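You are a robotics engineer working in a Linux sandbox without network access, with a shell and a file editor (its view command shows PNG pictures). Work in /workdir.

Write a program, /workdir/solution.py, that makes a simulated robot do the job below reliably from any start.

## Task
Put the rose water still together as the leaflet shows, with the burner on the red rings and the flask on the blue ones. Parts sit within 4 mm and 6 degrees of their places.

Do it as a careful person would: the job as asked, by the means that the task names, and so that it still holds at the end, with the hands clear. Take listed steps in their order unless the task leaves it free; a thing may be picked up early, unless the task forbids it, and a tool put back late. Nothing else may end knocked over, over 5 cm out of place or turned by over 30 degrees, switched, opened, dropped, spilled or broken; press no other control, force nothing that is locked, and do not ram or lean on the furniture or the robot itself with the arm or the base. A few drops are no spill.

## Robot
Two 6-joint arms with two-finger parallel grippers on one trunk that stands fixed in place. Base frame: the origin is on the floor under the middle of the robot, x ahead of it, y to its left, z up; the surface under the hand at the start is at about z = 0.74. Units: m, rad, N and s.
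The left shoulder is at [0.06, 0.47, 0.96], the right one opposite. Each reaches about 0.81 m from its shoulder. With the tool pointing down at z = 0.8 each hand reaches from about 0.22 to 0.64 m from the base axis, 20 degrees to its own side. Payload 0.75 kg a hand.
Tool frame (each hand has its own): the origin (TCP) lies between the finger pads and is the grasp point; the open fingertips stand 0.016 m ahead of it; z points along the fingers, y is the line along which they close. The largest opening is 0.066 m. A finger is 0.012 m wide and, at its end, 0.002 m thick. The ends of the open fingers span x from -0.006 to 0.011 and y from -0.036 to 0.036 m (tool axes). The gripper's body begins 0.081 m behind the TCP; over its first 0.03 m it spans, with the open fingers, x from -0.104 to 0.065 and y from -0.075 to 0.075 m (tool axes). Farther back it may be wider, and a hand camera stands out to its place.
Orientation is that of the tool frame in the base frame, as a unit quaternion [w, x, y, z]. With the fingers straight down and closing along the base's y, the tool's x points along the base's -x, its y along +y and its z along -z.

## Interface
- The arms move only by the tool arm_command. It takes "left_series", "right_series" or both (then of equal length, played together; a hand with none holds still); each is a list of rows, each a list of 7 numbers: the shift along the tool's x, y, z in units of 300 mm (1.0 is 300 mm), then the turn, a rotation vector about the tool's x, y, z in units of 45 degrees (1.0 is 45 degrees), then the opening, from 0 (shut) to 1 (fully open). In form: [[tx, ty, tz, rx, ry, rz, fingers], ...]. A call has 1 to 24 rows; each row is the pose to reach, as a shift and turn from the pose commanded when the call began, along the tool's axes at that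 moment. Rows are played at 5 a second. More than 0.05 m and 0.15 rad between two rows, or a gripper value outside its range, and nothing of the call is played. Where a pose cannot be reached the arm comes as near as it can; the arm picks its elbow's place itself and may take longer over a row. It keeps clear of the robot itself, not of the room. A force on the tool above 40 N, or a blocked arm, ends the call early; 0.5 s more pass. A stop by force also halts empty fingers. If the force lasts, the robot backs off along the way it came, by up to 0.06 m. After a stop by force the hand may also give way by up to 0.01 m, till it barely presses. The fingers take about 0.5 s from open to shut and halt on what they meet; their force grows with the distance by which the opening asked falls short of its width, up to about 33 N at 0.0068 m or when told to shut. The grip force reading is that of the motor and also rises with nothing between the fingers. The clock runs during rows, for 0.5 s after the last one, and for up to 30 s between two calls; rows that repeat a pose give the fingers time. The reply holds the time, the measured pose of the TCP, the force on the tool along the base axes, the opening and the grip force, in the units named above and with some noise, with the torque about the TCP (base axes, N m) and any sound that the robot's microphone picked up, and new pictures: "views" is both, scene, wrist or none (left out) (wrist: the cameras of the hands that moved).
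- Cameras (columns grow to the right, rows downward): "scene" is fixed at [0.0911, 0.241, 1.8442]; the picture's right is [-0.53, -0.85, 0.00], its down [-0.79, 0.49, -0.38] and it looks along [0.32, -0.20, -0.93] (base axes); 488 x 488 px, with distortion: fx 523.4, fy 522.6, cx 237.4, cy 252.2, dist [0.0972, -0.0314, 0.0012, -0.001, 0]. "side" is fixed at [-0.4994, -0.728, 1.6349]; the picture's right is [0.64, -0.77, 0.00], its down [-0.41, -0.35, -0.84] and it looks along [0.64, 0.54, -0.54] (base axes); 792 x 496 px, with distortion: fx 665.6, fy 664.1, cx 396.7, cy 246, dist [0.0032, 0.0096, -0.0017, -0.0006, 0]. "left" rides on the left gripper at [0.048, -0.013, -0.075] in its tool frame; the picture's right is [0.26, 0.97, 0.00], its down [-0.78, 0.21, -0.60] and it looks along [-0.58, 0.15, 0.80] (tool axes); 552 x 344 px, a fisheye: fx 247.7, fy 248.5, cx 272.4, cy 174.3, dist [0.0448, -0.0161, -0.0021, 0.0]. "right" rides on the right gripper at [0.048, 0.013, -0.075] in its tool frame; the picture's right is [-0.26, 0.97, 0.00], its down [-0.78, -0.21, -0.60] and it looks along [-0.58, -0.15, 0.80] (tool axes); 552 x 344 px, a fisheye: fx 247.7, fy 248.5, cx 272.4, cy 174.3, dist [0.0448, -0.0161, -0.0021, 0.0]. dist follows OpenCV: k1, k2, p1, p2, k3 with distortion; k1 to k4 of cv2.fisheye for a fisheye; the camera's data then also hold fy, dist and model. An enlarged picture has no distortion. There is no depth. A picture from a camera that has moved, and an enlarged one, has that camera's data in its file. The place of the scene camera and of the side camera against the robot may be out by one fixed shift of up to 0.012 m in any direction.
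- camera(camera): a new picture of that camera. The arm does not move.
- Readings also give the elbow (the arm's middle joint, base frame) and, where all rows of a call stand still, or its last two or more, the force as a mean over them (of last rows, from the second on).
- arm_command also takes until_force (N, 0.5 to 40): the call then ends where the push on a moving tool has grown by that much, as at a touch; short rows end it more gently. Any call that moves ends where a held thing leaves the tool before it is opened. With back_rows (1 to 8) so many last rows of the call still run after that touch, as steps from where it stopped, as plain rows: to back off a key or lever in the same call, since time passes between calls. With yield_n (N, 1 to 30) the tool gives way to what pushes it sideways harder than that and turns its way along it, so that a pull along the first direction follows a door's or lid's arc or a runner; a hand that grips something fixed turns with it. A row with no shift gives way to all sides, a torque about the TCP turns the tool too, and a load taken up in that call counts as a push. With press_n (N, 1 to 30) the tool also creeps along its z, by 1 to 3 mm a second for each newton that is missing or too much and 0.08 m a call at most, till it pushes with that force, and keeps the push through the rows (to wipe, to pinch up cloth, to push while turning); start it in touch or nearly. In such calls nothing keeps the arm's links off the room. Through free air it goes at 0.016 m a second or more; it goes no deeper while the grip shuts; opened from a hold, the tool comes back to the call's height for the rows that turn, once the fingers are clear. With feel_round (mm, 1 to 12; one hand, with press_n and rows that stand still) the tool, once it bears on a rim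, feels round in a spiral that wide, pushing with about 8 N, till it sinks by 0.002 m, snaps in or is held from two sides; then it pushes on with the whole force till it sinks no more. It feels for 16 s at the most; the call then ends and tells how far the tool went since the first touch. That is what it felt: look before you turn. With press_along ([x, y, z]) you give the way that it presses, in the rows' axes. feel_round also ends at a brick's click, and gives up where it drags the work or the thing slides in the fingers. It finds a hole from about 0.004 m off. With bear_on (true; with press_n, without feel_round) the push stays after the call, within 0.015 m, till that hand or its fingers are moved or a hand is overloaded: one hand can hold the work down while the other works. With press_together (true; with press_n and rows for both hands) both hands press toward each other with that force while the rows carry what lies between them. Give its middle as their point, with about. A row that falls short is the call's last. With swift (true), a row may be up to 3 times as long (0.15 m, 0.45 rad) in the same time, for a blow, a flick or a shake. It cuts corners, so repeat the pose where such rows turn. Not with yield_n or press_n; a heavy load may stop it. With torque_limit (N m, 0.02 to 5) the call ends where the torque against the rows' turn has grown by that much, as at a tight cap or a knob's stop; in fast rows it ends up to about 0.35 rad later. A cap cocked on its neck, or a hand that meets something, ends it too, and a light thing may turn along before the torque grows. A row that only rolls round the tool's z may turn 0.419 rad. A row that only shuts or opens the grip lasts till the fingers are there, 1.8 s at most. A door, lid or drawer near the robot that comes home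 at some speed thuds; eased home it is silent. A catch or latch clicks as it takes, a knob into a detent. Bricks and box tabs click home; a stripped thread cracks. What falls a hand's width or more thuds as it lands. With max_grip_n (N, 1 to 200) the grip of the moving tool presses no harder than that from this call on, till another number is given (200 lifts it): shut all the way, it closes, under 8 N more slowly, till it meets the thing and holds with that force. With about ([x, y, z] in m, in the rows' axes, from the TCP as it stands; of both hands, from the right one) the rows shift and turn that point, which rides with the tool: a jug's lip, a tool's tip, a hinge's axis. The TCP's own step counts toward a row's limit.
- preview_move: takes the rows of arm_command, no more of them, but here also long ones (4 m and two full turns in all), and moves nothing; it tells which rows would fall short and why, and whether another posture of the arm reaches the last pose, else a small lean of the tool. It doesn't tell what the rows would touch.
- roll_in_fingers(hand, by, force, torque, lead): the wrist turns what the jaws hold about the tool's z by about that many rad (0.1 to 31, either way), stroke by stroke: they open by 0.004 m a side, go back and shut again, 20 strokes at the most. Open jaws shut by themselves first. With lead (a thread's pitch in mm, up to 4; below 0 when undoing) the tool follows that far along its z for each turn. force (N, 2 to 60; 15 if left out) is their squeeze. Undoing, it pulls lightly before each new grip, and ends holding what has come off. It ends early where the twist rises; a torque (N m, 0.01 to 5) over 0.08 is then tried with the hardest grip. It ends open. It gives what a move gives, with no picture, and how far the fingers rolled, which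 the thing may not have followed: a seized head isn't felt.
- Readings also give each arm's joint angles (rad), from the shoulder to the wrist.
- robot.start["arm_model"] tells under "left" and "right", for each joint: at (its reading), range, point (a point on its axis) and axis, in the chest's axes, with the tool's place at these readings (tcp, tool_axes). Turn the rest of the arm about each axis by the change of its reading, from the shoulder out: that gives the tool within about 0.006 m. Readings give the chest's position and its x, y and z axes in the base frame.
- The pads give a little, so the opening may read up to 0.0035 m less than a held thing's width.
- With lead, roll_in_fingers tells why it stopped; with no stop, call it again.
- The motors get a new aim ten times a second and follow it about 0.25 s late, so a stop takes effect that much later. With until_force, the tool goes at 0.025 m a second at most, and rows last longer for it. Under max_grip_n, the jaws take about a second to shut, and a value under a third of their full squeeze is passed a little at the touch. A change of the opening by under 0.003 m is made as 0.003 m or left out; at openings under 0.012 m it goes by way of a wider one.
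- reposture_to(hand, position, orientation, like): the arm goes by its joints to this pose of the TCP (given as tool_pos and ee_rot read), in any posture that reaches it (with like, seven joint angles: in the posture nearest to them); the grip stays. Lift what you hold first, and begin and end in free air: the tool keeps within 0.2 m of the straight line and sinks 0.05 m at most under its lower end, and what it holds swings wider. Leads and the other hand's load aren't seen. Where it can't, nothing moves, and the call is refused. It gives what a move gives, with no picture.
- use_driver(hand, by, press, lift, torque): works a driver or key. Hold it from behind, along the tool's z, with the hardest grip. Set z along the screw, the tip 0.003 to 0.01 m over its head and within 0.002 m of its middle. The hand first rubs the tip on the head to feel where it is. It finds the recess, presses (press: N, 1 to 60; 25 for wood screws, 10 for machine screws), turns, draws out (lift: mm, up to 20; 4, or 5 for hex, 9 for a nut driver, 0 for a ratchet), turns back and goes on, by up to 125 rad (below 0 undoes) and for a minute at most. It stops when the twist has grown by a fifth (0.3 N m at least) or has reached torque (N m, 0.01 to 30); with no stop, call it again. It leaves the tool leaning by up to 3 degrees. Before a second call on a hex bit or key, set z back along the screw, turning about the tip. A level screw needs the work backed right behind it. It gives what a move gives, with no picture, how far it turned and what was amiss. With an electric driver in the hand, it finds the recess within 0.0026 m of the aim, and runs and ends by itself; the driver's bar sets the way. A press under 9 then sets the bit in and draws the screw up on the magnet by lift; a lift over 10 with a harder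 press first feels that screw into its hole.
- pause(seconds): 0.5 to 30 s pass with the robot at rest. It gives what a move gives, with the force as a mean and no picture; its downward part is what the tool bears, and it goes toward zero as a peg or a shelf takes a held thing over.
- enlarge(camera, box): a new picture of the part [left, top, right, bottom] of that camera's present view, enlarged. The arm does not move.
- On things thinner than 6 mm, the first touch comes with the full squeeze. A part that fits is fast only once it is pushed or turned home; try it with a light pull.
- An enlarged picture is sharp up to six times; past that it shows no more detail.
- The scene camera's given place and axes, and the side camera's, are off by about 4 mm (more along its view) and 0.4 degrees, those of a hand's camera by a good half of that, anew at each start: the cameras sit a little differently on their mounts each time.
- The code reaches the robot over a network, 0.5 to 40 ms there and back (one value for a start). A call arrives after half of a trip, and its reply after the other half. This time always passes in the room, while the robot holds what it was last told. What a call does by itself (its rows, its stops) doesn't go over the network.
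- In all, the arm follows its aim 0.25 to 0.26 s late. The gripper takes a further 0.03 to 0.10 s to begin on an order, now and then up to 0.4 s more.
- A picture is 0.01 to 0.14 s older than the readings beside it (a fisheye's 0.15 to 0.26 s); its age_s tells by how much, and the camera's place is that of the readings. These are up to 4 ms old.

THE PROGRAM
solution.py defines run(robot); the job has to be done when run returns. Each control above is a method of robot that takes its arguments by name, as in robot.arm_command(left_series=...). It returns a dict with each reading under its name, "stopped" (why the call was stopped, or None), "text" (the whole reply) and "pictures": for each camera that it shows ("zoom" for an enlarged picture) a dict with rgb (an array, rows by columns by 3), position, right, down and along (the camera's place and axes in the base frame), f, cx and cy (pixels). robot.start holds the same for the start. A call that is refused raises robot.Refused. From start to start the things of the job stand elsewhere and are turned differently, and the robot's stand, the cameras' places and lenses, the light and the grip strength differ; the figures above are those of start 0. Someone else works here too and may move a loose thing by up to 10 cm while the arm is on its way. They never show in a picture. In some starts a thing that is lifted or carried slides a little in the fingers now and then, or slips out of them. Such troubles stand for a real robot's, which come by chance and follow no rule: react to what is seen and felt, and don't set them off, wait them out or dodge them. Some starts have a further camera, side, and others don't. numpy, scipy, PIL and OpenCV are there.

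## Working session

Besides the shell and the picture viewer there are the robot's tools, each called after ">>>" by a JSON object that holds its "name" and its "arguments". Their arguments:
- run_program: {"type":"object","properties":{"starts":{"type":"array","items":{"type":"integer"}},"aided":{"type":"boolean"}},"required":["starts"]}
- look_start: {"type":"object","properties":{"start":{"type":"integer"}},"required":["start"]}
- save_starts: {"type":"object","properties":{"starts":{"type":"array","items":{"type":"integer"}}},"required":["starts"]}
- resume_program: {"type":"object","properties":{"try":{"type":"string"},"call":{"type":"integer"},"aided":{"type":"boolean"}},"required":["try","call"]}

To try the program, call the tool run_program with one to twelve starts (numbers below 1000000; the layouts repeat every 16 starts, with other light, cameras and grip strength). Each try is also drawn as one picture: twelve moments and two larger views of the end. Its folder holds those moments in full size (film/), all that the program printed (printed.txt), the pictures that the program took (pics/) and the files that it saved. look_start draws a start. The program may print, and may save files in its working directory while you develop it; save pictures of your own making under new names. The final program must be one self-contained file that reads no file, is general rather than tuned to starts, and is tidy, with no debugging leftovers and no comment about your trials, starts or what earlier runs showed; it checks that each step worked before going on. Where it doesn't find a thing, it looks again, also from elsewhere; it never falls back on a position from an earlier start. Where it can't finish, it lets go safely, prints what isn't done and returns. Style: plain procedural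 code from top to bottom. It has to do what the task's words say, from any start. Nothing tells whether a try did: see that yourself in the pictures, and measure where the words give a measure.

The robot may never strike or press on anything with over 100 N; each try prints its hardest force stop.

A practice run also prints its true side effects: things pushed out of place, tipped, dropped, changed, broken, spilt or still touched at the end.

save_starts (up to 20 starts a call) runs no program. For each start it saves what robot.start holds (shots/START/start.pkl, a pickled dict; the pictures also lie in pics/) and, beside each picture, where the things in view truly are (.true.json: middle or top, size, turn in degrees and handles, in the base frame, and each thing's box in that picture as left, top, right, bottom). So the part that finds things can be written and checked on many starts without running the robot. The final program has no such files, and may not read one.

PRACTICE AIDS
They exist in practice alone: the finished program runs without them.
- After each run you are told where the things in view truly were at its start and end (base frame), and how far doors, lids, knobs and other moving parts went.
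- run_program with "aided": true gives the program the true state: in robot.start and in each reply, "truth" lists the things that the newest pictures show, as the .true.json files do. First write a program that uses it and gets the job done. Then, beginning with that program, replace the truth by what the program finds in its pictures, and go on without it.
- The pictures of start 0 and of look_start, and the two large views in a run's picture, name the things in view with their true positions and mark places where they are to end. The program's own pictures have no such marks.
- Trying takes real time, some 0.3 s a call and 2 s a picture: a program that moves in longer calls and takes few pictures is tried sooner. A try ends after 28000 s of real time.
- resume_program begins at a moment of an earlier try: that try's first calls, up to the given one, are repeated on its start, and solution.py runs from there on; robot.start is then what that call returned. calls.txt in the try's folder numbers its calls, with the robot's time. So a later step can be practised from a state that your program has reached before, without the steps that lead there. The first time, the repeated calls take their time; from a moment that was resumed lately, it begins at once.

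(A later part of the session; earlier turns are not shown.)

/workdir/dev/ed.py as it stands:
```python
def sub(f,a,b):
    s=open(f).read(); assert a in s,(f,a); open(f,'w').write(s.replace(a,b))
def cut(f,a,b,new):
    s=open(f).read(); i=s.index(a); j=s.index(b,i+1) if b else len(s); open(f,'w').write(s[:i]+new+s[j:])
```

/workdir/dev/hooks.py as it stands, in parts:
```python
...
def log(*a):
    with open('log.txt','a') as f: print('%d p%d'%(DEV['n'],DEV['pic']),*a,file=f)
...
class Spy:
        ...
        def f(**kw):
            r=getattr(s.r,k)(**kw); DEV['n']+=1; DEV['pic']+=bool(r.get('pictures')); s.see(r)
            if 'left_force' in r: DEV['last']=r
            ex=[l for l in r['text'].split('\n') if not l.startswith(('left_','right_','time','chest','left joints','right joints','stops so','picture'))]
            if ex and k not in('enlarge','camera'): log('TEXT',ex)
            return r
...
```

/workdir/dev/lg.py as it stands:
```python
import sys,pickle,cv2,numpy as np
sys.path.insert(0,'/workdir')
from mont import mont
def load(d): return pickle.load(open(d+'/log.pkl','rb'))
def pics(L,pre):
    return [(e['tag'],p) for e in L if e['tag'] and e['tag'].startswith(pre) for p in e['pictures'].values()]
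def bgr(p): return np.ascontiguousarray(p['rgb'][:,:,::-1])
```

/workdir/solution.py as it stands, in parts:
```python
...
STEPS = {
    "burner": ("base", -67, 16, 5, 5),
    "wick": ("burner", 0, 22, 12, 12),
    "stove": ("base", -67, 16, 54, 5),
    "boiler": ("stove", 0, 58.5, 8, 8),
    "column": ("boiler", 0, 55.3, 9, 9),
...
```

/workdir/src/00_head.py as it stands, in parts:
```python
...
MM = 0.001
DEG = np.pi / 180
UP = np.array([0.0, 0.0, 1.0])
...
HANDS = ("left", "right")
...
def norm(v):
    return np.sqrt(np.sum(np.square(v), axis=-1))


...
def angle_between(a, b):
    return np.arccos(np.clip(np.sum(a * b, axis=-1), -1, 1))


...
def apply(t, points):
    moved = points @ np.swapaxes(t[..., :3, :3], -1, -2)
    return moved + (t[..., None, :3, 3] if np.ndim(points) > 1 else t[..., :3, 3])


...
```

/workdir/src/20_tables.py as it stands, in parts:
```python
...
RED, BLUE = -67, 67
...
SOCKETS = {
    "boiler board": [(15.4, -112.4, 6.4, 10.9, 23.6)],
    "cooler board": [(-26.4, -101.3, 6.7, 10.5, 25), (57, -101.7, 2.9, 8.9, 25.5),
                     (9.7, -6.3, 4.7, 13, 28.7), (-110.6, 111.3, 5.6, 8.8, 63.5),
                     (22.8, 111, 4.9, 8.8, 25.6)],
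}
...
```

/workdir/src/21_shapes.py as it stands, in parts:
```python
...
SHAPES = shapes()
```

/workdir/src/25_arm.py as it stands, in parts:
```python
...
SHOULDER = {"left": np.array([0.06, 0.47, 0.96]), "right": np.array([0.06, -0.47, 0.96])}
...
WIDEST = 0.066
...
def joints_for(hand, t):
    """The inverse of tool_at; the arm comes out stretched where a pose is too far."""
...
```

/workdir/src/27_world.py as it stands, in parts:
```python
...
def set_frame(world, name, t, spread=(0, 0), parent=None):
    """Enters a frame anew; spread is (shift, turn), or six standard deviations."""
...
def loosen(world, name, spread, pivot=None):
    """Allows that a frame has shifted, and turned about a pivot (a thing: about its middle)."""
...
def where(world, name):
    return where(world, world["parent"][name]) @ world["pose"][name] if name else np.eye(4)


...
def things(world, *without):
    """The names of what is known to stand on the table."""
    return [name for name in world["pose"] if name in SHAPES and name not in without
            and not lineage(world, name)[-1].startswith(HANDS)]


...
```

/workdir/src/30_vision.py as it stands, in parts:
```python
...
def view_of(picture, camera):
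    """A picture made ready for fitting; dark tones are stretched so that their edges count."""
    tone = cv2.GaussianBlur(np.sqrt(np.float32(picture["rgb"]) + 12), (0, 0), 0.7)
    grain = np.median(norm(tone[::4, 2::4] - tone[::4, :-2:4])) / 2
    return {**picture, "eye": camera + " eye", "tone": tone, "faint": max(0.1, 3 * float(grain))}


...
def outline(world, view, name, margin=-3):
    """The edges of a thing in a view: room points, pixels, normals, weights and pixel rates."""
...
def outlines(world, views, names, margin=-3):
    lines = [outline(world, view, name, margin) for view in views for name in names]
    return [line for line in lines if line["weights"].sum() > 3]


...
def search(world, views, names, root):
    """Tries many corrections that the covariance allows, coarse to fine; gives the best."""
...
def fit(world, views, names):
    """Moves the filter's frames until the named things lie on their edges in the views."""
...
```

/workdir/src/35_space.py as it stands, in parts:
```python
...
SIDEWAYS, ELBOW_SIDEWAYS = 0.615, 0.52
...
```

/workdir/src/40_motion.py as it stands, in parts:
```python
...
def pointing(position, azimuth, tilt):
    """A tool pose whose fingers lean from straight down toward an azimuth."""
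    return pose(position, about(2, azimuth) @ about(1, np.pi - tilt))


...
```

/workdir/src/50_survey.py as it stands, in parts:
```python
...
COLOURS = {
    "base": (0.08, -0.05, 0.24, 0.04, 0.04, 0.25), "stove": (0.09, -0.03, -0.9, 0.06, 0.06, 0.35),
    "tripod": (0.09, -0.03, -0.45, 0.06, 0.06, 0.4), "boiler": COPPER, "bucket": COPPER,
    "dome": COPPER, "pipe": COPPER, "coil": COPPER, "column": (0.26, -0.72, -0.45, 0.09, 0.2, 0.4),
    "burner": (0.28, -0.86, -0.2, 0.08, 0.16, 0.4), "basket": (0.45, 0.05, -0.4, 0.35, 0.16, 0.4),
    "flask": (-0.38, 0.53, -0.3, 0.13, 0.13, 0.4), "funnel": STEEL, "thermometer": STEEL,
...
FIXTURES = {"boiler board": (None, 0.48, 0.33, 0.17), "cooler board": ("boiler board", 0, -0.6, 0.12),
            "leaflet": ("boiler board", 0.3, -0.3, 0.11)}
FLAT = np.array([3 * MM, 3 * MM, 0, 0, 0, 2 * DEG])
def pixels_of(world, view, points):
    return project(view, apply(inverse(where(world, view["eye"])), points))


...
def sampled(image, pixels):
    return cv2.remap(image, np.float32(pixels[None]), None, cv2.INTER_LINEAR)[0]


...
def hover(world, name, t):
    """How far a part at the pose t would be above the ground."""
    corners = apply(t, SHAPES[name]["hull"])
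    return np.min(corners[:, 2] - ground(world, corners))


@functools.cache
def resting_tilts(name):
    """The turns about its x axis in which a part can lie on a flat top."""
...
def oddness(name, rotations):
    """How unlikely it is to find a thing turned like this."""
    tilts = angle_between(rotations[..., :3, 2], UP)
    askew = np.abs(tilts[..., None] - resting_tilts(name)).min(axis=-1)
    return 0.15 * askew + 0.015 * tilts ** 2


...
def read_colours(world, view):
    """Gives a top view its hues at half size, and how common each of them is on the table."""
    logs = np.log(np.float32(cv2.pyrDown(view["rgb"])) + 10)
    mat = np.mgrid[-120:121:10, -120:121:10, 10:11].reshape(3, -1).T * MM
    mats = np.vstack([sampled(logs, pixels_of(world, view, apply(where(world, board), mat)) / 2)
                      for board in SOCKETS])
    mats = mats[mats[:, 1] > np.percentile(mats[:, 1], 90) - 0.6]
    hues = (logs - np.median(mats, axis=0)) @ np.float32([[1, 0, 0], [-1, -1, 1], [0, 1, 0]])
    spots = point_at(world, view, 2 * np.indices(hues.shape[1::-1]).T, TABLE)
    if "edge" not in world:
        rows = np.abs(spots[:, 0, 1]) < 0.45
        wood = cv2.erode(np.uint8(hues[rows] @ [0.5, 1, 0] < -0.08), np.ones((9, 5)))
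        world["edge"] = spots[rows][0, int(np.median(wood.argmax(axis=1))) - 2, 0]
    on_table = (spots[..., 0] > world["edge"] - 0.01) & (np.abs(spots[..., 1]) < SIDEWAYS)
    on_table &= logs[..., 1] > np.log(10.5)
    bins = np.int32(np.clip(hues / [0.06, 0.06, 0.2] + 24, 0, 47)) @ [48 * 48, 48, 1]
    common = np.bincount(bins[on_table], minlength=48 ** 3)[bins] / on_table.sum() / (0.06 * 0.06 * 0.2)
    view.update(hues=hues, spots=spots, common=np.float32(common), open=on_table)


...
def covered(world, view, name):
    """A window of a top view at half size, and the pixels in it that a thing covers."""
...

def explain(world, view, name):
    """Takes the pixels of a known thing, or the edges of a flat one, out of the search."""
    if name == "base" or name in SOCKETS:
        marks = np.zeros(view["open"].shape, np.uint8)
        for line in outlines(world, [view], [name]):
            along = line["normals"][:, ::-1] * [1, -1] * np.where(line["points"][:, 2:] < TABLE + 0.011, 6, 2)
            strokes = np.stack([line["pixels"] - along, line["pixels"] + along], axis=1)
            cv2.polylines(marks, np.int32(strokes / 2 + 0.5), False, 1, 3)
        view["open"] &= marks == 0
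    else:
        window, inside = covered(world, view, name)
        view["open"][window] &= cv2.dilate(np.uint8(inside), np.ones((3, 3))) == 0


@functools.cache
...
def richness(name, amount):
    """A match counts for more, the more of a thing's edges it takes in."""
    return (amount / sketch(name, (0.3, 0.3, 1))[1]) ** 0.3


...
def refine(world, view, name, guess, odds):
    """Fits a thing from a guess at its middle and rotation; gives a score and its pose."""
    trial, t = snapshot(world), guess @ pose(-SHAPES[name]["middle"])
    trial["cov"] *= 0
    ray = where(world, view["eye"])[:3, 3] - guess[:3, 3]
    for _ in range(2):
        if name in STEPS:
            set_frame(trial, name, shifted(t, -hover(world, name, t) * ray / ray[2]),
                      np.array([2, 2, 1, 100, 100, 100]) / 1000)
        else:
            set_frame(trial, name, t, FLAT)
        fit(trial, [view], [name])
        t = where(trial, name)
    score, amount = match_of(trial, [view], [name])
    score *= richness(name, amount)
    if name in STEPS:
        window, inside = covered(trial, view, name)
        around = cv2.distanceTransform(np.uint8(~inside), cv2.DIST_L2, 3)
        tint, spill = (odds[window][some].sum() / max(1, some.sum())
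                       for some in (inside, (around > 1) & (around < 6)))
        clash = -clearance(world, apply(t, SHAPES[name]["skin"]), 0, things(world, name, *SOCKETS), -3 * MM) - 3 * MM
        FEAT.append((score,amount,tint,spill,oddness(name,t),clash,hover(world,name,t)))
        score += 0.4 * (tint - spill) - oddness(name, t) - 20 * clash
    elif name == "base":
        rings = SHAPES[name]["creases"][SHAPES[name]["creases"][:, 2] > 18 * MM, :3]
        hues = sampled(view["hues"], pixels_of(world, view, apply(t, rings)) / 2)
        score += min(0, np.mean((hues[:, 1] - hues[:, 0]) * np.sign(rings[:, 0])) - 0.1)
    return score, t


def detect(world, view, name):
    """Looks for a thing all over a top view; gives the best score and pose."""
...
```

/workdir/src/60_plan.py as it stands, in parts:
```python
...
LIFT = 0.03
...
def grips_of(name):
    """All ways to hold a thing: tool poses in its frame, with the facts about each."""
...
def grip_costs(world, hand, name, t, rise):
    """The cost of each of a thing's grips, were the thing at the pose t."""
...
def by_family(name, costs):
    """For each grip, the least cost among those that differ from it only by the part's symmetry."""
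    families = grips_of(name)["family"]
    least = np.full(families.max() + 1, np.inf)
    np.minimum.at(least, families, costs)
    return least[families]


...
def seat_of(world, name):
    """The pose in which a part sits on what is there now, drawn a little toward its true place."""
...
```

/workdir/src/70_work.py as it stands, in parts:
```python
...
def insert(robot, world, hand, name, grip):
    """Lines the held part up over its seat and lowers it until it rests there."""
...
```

```bash
cd /workdir && ls dev runs | tr '\n' ' '; grep -ln -i "drag\|base" dev/e*.py; cat dev/e4.py | head -60
```

```text
dev: aided.py ba.py ba0.py ba1.py baf.py e1.py e2.py e3.py e4.py e5.py e6.py e7.py e8.py e9.py ed.py hooks.py kin0.py lg.py sn.py t.py t1.py t10.py t11.py t12.py t13.py t14.py t15.py t16.py t17.py t18.py t19.py t2.py t20.py t21.py t22.py t3.py t4.py t5.py t6.py t7.py t8.py t9.py vz.py  runs: 002_start0 003_start1 005_start11 006_start11 006_start3 007_start15 008_start15 009_start13 010_start13 011_start11 011_start3 011_start8 012_start11 012_start7 012_start8 013_start11 013_start8 014_start11 015_start11 016_start11 016_start8 017_start11 018_start0 018_start12 018_start14 018_start6 018_start7 018_start8 019_start1 019_start14 019_start7 019_start8 020_start99 021_start100 021_start101 021_start103 021_start105 021_start106 021_start108 021_start109 021_start14 021_start96 021_start97 021_start98 dev/e2.py
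dev/e3.py
dev/e5.py
dev/e6.py
def run(robot):
    init(robot); park(robot)
    sc=robot.start['pictures']['scene']
    for h in SH:
        p=np.array([.40,0,.92]); R=ori(azim(h,p),.1)
        repo(robot,h,p,R)
        for g in (1,.6,.3,0):
            r=move(robot,h,g=g,hold=4); r=note(robot.camera(camera=h),h+':raw%g'%g); 
            note(robot.enlarge(camera=h,box=[130,60,420,340]),h+':zoom%g'%g)
        r=move(robot,h,g=1,hold=4)
        p=np.array([.50,0.0,1.15])
        for roll in (0,np.pi/2,-np.pi/2):
            R=ori(azim(h,p),np.pi/2,roll)
            r=repo(robot,h,p,R); r=move(robot,h,hold=2)
            zoom(robot,'scene',sc,p-R[:,2]*.11,.16,h+':body')
            zoom(robot,'scene',sc,p-R[:,2]*.04,.085,h+':fing')
        park(robot)
    dump()
```

```bash
cd /workdir && cat dev/e3.py | cut -c1-220; cat > dev/t23.py <<'E'
from vz import *
def world_of(f):
    V,W,T=pickle.load(open(f,'rb')); w,C,m=pickle.load(open(f[:-7]+'world.pkl','rb'))
    for h in HANDS:
        s=np.sign(SHOULDER[h][1]); q=joints_for(h,pointing((0.04,0.2*s,0.98),-95*DEG*s,0)); w[h]=dict(q=joints_for(h,where(w,h)),aim=q,opening=WIDEST,width=WIDEST)
    return w
def one(f):
    w=world_of(f); o='L%d'%(int(f.split('start')[1].split('/')[0])%16); b=where(w,'base')
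    o+=' Lr %.2f Rb %.2f Rr %.2f|'%tuple(norm((apply(b,np.array([x*MM,0,0]))-SHOULDER[h])[:2]) for h,x in (('left',RED),('right',BLUE),('right',RED)))
    t0=time.time()
    for name in STEPS:
        r=[]
        for hand in HANDS:
            here=grip_costs(w,hand,name,where(w,name),LIFT); there=grip_costs(w,hand,name,seat_of(w,name),STEPS[name][3]*MM+.015)
            r.append(((here+by_family(name,there)).min(),hand[0],here.min(),there.min()))
        c=min(r); o+=' %s %s%.1f'%(name[:3],c[1],c[0]) if np.isfinite(c[0]) else ' %s(%s)'%(name[:3].upper(),','.join('%.0f'%x for c in r for x in c[2:]))
        set_frame(w,name,seat_of(w,name))
    return o+' t%.0f'%(time.time()-t0)
if __name__=='__main__':
    import multiprocessing as mp
    for o in mp.Pool(2).map(one,sorted(glob.glob('runs/*/top.pkl')),1): print(o)
    print({k:len(grips_of(k)['tool']) for k in STEPS})
E
python dev/t23.py
```

```text
def run(robot):
    init(robot); park(robot)
    T={t['name']:t for t in robot.start['truth']}
    b=T['still base']; a=np.radians(b['yaw']); red=np.array(b['centre'])-.067*np.array([np.cos(a),np.sin(a),0])
    h='left'; p=np.array([red[0],red[1],.86]); R=ori(azim(h,p),.35)
    repo(robot,h,p,R); r=move(robot,h,g=0,hold=4); show(r,h)
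    for z in (.80,.785,.775,.765,.755):
        p[2]=z; r=move(robot,h,p,step=.01); show(r,h,'z %.3f'%r[h+'_tool_pos'][2])
    note(robot.camera(camera='left'),'l')
    for i in range(6):
        p[0]-=.025; r=move(robot,h,p,step=.005); show(r,h,'x')
    p[2]=.95; move(robot,h,p); park(robot)
    dump()
L3 Lr 0.59 Rb 0.66 Rr 0.76| bur l2.8 wic l2.7 sto l1.4 boi l1.2 col l1.2 bas l1.7 dom l1.3 fla r2.3 fun r2.0 tri r2.4 buc r1.9 coi r4.2 pip r4.0 THE(inf,1,inf,4) t7
L4 Lr 0.53 Rb 0.69 Rr 0.59| bur l2.4 wic l2.4 sto l1.3 boi l1.0 col l1.2 bas l1.4 dom l1.0 FLA(3,1,1,3) fun r3.9 tri r3.3 buc r2.5 coi r2.9 pip r3.3 the r1.8 t11
L5 Lr 0.56 Rb 0.60 Rr 0.71| bur l3.3 WIC(2,1,inf,4) sto l1.3 boi l1.1 col l1.3 bas l1.6 dom l1.2 fla r1.6 fun r1.7 tri r1.7 buc r1.2 coi r4.2 pip r2.7 the r4.1 t6
L7 Lr 0.51 Rb 0.65 Rr 0.72| bur l2.4 wic l2.2 sto l1.4 boi l1.0 col l1.2 bas l1.3 dom l1.0 fla r2.4 fun r2.1 tri r2.3 buc r1.7 coi r2.0 pip r4.9 the r5.0 t3
L9 Lr 0.53 Rb 0.60 Rr 0.70| bur l3.2 wic l2.0 sto l1.3 boi l1.0 col l1.2 bas l1.3 dom l1.0 fla r5.6 fun r1.5 tri r1.7 buc r1.2 coi r4.4 pip r2.5 the r4.0 t4
L10 Lr 0.61 Rb 0.77 Rr 0.64| bur l2.9 wic l2.3 sto l1.5 boi l1.3 col l1.5 bas l1.8 dom l1.5 fla l3.9 FUN(inf,1,1,inf) TRI(inf,1,1,inf) BUC(inf,1,1,inf) COI(inf,1,0,inf) pip r8.6 the r3.4 t3
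L12 Lr 0.60 Rb 0.63 Rr 0.74| bur l2.8 wic l2.8 sto l1.5 boi l1.3 col l1.3 bas l1.8 dom l1.5 fla r1.7 fun r1.6 tri r1.8 buc r1.4 coi r1.9 pip r3.1 the r8.1 t3
L13 Lr 0.66 Rb 0.75 Rr 0.63| bur l3.5 wic l3.0 sto l2.2 boi l1.9 col l1.9 bas l2.6 dom l2.3 fla l4.1 FUN(inf,1,1,inf) TRI(inf,1,1,inf) BUC(inf,1,1,inf) COI(inf,1,1,inf) PIP(inf,1,1,2) the r2.2 t3
L14 Lr 0.61 Rb 0.66 Rr 0.73| bur l2.9 wic l2.2 sto l1.6 boi l1.3 col l1.5 bas l1.8 dom l1.5 fla r2.4 fun r2.1 tri r2.4 buc l1.3 coi r2.2 pip r7.5 the r12.2 t4
L0 Lr 0.58 Rb 0.63 Rr 0.73| bur l2.7 wic l2.1 sto l1.4 boi l1.2 col l1.3 bas l1.6 dom l1.2 fla r2.0 fun r1.8 tri r1.7 buc r1.4 coi r1.6 pip r3.1 THE(inf,1,1,2) t3
L1 Lr 0.51 Rb 0.59 Rr 0.70| bur l2.5 wic l2.8 sto l1.3 boi l1.0 col l1.2 bas l1.3 dom l1.0 FLA(inf,1,1,1) fun r1.6 tri r1.6 buc r1.1 coi r1.5 pip r2.3 the r3.8 t3
L2 Lr 0.68 Rb 0.55 Rr 0.65| bur l4.4 wic l3.9 sto l2.3 boi l1.9 col l2.4 bas l2.8 dom l2.7 fla r1.5 fun r1.3 tri r1.5 buc r1.0 COI(inf,1,inf,1) pip r2.0 the r2.9 t4
{'burner': 1464, 'wick': 720, 'stove': 1152, 'boiler': 1224, 'column': 2736, 'basket': 1848, 'dome': 1872, 'flask': 1848, 'funnel': 1512, 'tripod': 1476, 'bucket': 432, 'coil': 688, 'pipe': 2144, 'thermometer': 1152}
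```

```bash
cd /workdir && cat > dev/t24.py <<'E'
from vz import *
FEAT=[]
import vz; vz.FEAT=FEAT
def one(f):
    V,W,T=pickle.load(open(f,'rb')); w,C,m=pickle.load(open(f[:-7]+'world.pkl','rb')); F={}; o=f[14:17]
    v=view_of(V['scene'],'scene top'); read_colours(w,v)
    for k in things(w): explain(w,v,k)
    for k in STEPS: F[k]=detect(w,v,k)[0]
    h=HANDS[int(f.split('start')[1].split('/')[0])%3>0]
    for k in W[h]['pose']:
        if k.startswith(HANDS):
            if k in w['pose']: w['pose'][k]=W[h]['pose'][k]
            else: set_frame(w,k,W[h]['pose'][k],parent=W[h]['parent'][k])
    for k in things(w): loosen(w,k,(.002,.04) if k in STEPS else FLAT/2)
    v=view_of(V[h],h+' top'); seen=[k for k in things(w,'leaflet') if sampled(v['rgb'],pixels_of(w,v,apply(where(w,k),SHAPES[k]['hull']))).sum(1).min()>0]
    fit(w,[v],seen); read_colours(w,v); S={}
    for k in (*FIXTURES,'base',h+' finger 1',h+' finger -1'): explain(w,v,k)
    old={k:where(w,k) for k in STEPS}
    for k in STEPS: del w['pose'][k]
    for k in COLOURS:
        if k in seen and k in STEPS:
            s,t=detect(w,v,k); e=norm(apply(t,SHAPES[k]['middle'])-apply(old[k],SHAPES[k]['middle']))*1e3; tl=angle_between(t[:3,2],UP)/DEG
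            o+=' %s %.2f'%(k[:3],s)+(' E%.0f t%.0f/%d'%(e,tl,T[k]['tilt']) if e>9 or abs(tl-T[k]['tilt'])>7 else '')
        if k in STEPS: set_frame(w,k,old[k]); explain(w,v,k)
    return o,F
if __name__=='__main__':
    import multiprocessing as mp
    A=mp.Pool(2).map(one,sorted(glob.glob('runs/*/top.pkl')),1)
    for o,F in A: print(o)
    for k in F: x=[a[1][k] for a in A]; print('%s %.2f/%.2f'%(k,np.mean(x),max(x)),end='; ')
E
python dev/t24.py
```

```text
99/ sto 0.98 boi 0.71 buc 0.71 dom 1.05 pip 0.41 E333 t10/0 col 0.86 bur 0.81 E2 t8/0 bas 0.88 fla 0.65 the 0.44 E619 t90/90 wic 0.90
100 tri 0.95 buc 0.81 dom 0.64 E690 t3/0 pip 0.85 coi 0.60 col 0.56 E15 t2/0 bur 0.69 E11 t4/0 bas 0.54 E10 t3/0 fla 0.69 fun 0.79 the 0.84 E2 t18/0 wic 0.49 E1070 t64/0
101 tri 0.98 buc 0.97 dom 0.62 E862 t79/0 pip 0.87 coi 0.78 bas 0.40 E383 t24/0 fla 0.90 fun 0.89 wic 0.37 E349 t77/70
103 tri 1.08 buc 0.78 dom 0.57 E695 t4/0 pip 0.83 coi 0.66 col 0.72 bur 0.53 E181 t4/0 bas 0.66 fla 0.91 fun 0.86 the 0.83
105 sto 1.05 boi 0.80 buc 0.74 dom 1.04 pip 0.50 E415 t13/0 col 0.86 bas 0.81 fla 0.88 the 0.52 E387 t24/0 wic 0.96
106 tri 0.91 buc 0.87 dom 0.67 E584 t7/0 pip 0.81 coi 0.87 bur 1.00 bas 0.47 E416 t2/0 fla 0.92 fun 0.75 E2 t21/0 the 0.95 wic 0.41 E821 t93/0
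108 sto 0.89 boi 0.39 E209 t10/12 buc 0.45 E228 t88/0 dom 1.07 pip 0.52 E605 t2/0 col 0.85 bur 0.86 bas 0.82 fla 0.73 fun 0.71 the 0.68 E635 t92/0 wic 0.87
109 sto 0.53 E62 t85/12 tri 1.00 buc 0.83 dom 0.64 E580 t77/0 pip 0.67 coi 0.85 bur 0.77 bas 0.42 E783 t124/0 fla 0.90 fun 0.88 the 1.08 E2 t15/0 wic 0.51 E752 t71/0
14/ tri 1.00 buc 0.68 dom 0.76 pip 0.75 coi 0.75 col 0.43 E261 t8/0 bur 0.89 bas 0.41 E538 t4/0 fla 0.92 fun 0.89 the 1.04 E1 t10/0 wic 0.74
96/ sto 0.88 boi 0.86 buc 0.68 dom 1.03 pip 0.60 E402 t11/0 col 0.85 bur 1.00 bas 0.83 fla 0.77 fun 0.76 wic 0.92
97/ tri 1.10 buc 0.72 dom 0.56 E574 t165/0 pip 0.80 coi 0.72 col 0.54 bur 0.93 bas 0.61 fla 0.78 fun 0.81 the 0.90 E10 t21/0
98/ tri 0.92 buc 0.76 dom 0.60 E558 t54/0 pip 0.76 E9 t1/0 coi 0.82 col 0.64 bur 0.93 bas 0.56 fla 0.90 fun 0.88 the 0.94 E1 t13/0 wic 0.23 E510 t78/0
burner 0.38/0.47; wick 0.46/0.65; stove 0.51/0.73; boiler 0.34/0.45; column 0.43/0.51; basket 0.39/0.60; dome 0.44/0.66; flask 0.38/0.44; funnel 0.61/0.71; tripod 0.40/0.75; bucket 0.45/0.67; coil 0.41/0.63; pipe 0.50/0.62; thermometer 0.60/0.73; 
```

```bash
cd /workdir && cat > /tmp/e.py <<'E'
import sys; sys.path.insert(0,'dev')
from ed import *
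f='src/50_survey.py'
cut(f,'def explain','@functools.cache\ndef sketch','''def explain(world, view, name):
    """Takes the pixels of a known thing, or the edges of a flat one, out of the search."""
    window, inside = covered(world, view, name)
    marks = np.zeros(view["open"].shape, np.uint8)
    marks[window] = inside
    if name == "base" or name in SOCKETS:
        marks = cv2.morphologyEx(marks, cv2.MORPH_GRADIENT, np.ones((3, 3)))
        for line in outlines(world, [view], [name]):
            strokes = line["pixels"][:, None] + line["normals"][:, None, ::-1] * [[2, -2], [-2, 2]]
            cv2.polylines(marks, np.int32(strokes / 2 + 0.5), False, 1)
    view["open"] &= cv2.dilate(marks, np.ones((3, 3))) == 0


''')
sub(f,'''        FEAT.append((score,amount,tint,spill,oddness(name,t),clash,hover(world,name,t)))
''','''        pixels = outline(trial, view, name)["pixels"]
        score *= 0.5 + 0.5 * sampled(np.float32(view["open"]), pixels / 2).mean()
''')
sub(f,'''    score *= richness(name, amount)
    if name in STEPS:''','''    score *= richness(name, amount)
    if name in STEPS and amount:''')
sub('dev/t24.py',"F[k]=detect(w,v,k)[0]","s,t=detect(w,v,k); F[k]=s; o+=(' %s%.2f@%s'%(k[:3],s,t[:2,3]) if s>.6 else '')\n    return o,F")
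E
python /tmp/e.py; python dev/t24.py; python dev/t15.py | tail -1
```

```text
99/
100 fun0.67@[0.87 0.45] the0.67@[0.87 0.46]
101 the0.69@[ 0.62 -0.47]
103 the0.67@[ 0.59 -0.44]
105 the0.71@[ 0.6  -0.43]
106
108 the0.62@[ 0.66 -0.49]
109
14/
96/
97/
98/ the0.73@[ 0.62 -0.44]
burner 0.36/0.40; wick 0.43/0.53; stove 0.37/0.51; boiler 0.28/0.33; column 0.37/0.51; basket 0.40/0.52; dome 0.40/0.53; flask 0.37/0.44; funnel 0.49/0.67; tripod 0.27/0.36; bucket 0.35/0.45; coil 0.34/0.47; pipe 0.48/0.58; thermometer 0.59/0.73; boiler board 0.46/0.57 (2nd 0.33, gap 0.14); cooler board 0.43/0.51 (2nd 0.25, gap 0.30); leaflet 0.34/0.45 (2nd 0.25, gap 0.09); base 0.49/0.62 (2nd 0.00, gap 0.49); stove 0.77/0.96 (2nd 0.91, gap 0.13); tripod 0.84/0.95 (2nd 0.69, gap 0.24); boiler 0.66/0.78 (2nd 0.54, gap 0.14); bucket 0.65/0.76 (2nd 0.46, gap 0.24); dome 0.90/0.98 (2nd 0.77, gap 0.15); pipe 0.51/0.65 (2nd 0.67, gap 0.01); coil 0.52/0.69 (2nd 0.67, gap 0.06); column 0.76/0.87 (2nd 0.60, gap 0.30); burner 0.81/0.89 (2nd 0.73, gap 0.15); basket 0.75/0.82 (2nd 0.55, gap 0.31); flask 0.77/0.86 (2nd 0.83, gap 0.13); funnel 0.59/0.77 (2nd 0.67, gap 0.01); thermometer 0.68/0.86 (2nd 0.73, gap 0.09); wick 0.61/0.86 (2nd 0.70, gap 0.17); 
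```

```bash
cd /workdir && cat > /tmp/e.py <<'E'
import sys; sys.path.insert(0,'dev')
from ed import *
f='src/50_survey.py'
sub(f,'score *= 0.5 + 0.5 * sampled(np.float32(view["open"]), pixels / 2).mean()','score *= min(1, 0.6 + sampled(np.float32(view["open"]), pixels / 2).mean())')
cut(f,'    on_table = (spots','    bins =','''    on_table = (np.abs(spots[..., 0] - world["edge"] - 0.28) < 0.29) & (np.abs(spots[..., 1]) < SIDEWAYS)
    on_table &= cv2.erode(logs[..., 1], np.ones((7, 7))) > np.log(10.5)
    patches = cv2.connectedComponents(np.uint8((hues[..., 0] > 0.25) & (hues[..., 1] > 0.06)))[1]
    cloth = np.uint8((patches > 0) & (np.bincount(patches.ravel())[patches] > 1300))
    on_table &= cv2.distanceTransform(1 - cloth, cv2.DIST_L2, 3) > 13
''')
E
python /tmp/e.py; python dev/t24.py | grep -v '^...$'; python dev/t15.py | cut -c1-1100
```

```text
99/ fun0.66@[ 0.53 -0.01]
100 coi0.61@[ 0.29 -0.37] the0.60@[ 0.21 -0.31]
103 bas0.63@[0.45 0.13]
105 the0.71@[ 0.64 -0.03]
109 bas0.64@[ 0.5  -0.03] dom0.62@[ 0.57 -0.33]
14/ wic0.65@[ 0.46 -0.28]
97/ dom0.66@[ 0.4  -0.28] fun0.63@[ 0.43 -0.01] pip0.61@[ 0.22 -0.05]
burner 0.40/0.48; wick 0.41/0.65; stove 0.45/0.57; boiler 0.30/0.41; column 0.40/0.48; basket 0.53/0.64; dome 0.42/0.66; flask 0.38/0.53; funnel 0.58/0.66; tripod 0.35/0.42; bucket 0.43/0.55; coil 0.35/0.61; pipe 0.51/0.61; thermometer 0.49/0.71; 
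99/ edge 0.280 off [-2. 12.  0.] t45
100 edge 0.236 off [ 2. 14.  0.] | coil 0.55 e[ 1. -7. -0.] tilt 12/0 y51 | thermometer 1.08 e[1. 0. 1.] tilt 12/0 y-163 t70
101 edge 0.246 off [11.  7.  0.] | tripod 0.90 e[-1.  0.  0.] tilt 1/0 y8 | thermometer 0.86 e[-1.  0.  1.] tilt 11/0 y167 t52
103 edge 0.225 off [-10. -16.   0.] | boiler 0.67 e[-2. -4.  6.] tilt 4/0 y128 | coil 0.58 e[ 1.  0. -1.] tilt 10/0 y-11 | thermometer 1.09 e[-0.  5.  1.] tilt 8/0 y109 t48
105 edge 0.233 off [-1. 10.  0.] | pipe 0.87 e[-3. -4. -5.] tilt 1/0 y1 t47
106 edge 0.326 off [-5. -2.  0.] | funnel 0.73 e[0. 1. 0.] tilt 14/0 y82 t47
108 edge 0.287 off [ 8. -9.  0.] | tripod 0.98 e[-2.  1. -0.] tilt 0/0 y8 | thermometer 0.81 e[ 1. -1.  1.] tilt 21/0 y-14 t50
109 edge 0.329 off [-4. -2.  0.] | bucket 0.64 e[ 0. -3.  4.] tilt 8/0 y70 | thermometer 0.91 e[-3. -1.  1.] tilt 10/0 y-168 t33
14/ edge 0.242 off [10. -7.  0.] | pipe 0.87 e[-1. -3. -7.] tilt 2/0 y-0 | thermometer 0.90 e[-3. -2.  1.] tilt 14/0 y-92 t52
96/ edge 0.230 off [-4.  9.  0.] | pipe 0.92 e[-0. -3. -9.] tilt 4/0 y-0 | thermometer 0.80 e[-3. -2. -8.] tilt 19/0 y22 t39
97/ edge 0.231 off [-3. -3.  0.] | coil 0.80 e[-2.  1. -0.] tilt 7/0 y-4 | thermometer 0.94 e[2. 1. 1.] tilt 10/0 y23 t49
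98/ edge 0.247 off [13. -8.  0.] t52
boiler board 0.46/0.57 (2nd 0.33, gap 0.14); cooler board 0.43/0.51 (2nd 0.25, gap 0.30); leaflet 0.34/0.45 (2nd 0.25, gap 0.09); base 0.49/0.62 (2nd 0.00, gap 0.49); stove 0.79/0.98 (2nd 0.93, gap 0.13); tripod 0.85/0.97 (2nd 0.70, gap 0.26); boiler 0.67/0.79 (2nd 0.53, gap 0.15); bucket 0.64/0.77 (2nd 0.48, gap 0.24); dome 0.90/0.97 (2nd 0.77, gap 0.14); pipe 0.62/0.82 (2nd 0.84, gap 0.08); coil 0.55/0.69 (2nd 0.67, gap 0.03); column 0.80/0.88 (2nd 0.62, gap 0.30); burner 0.84/0.90 (2nd 0.77, gap 0.14); basket 0.76/0.83 (2nd 0.59, gap 0.19); flask 0.79/0.89 (2nd 0.83, gap 0.17); funnel 0.69/0.82 (2nd 0.66, gap 0.03); thermometer 0.80/0.92 (2nd 0.59, gap 0.35); wick 0.78/0.91 (2nd 0.71, gap 0.27); 
```

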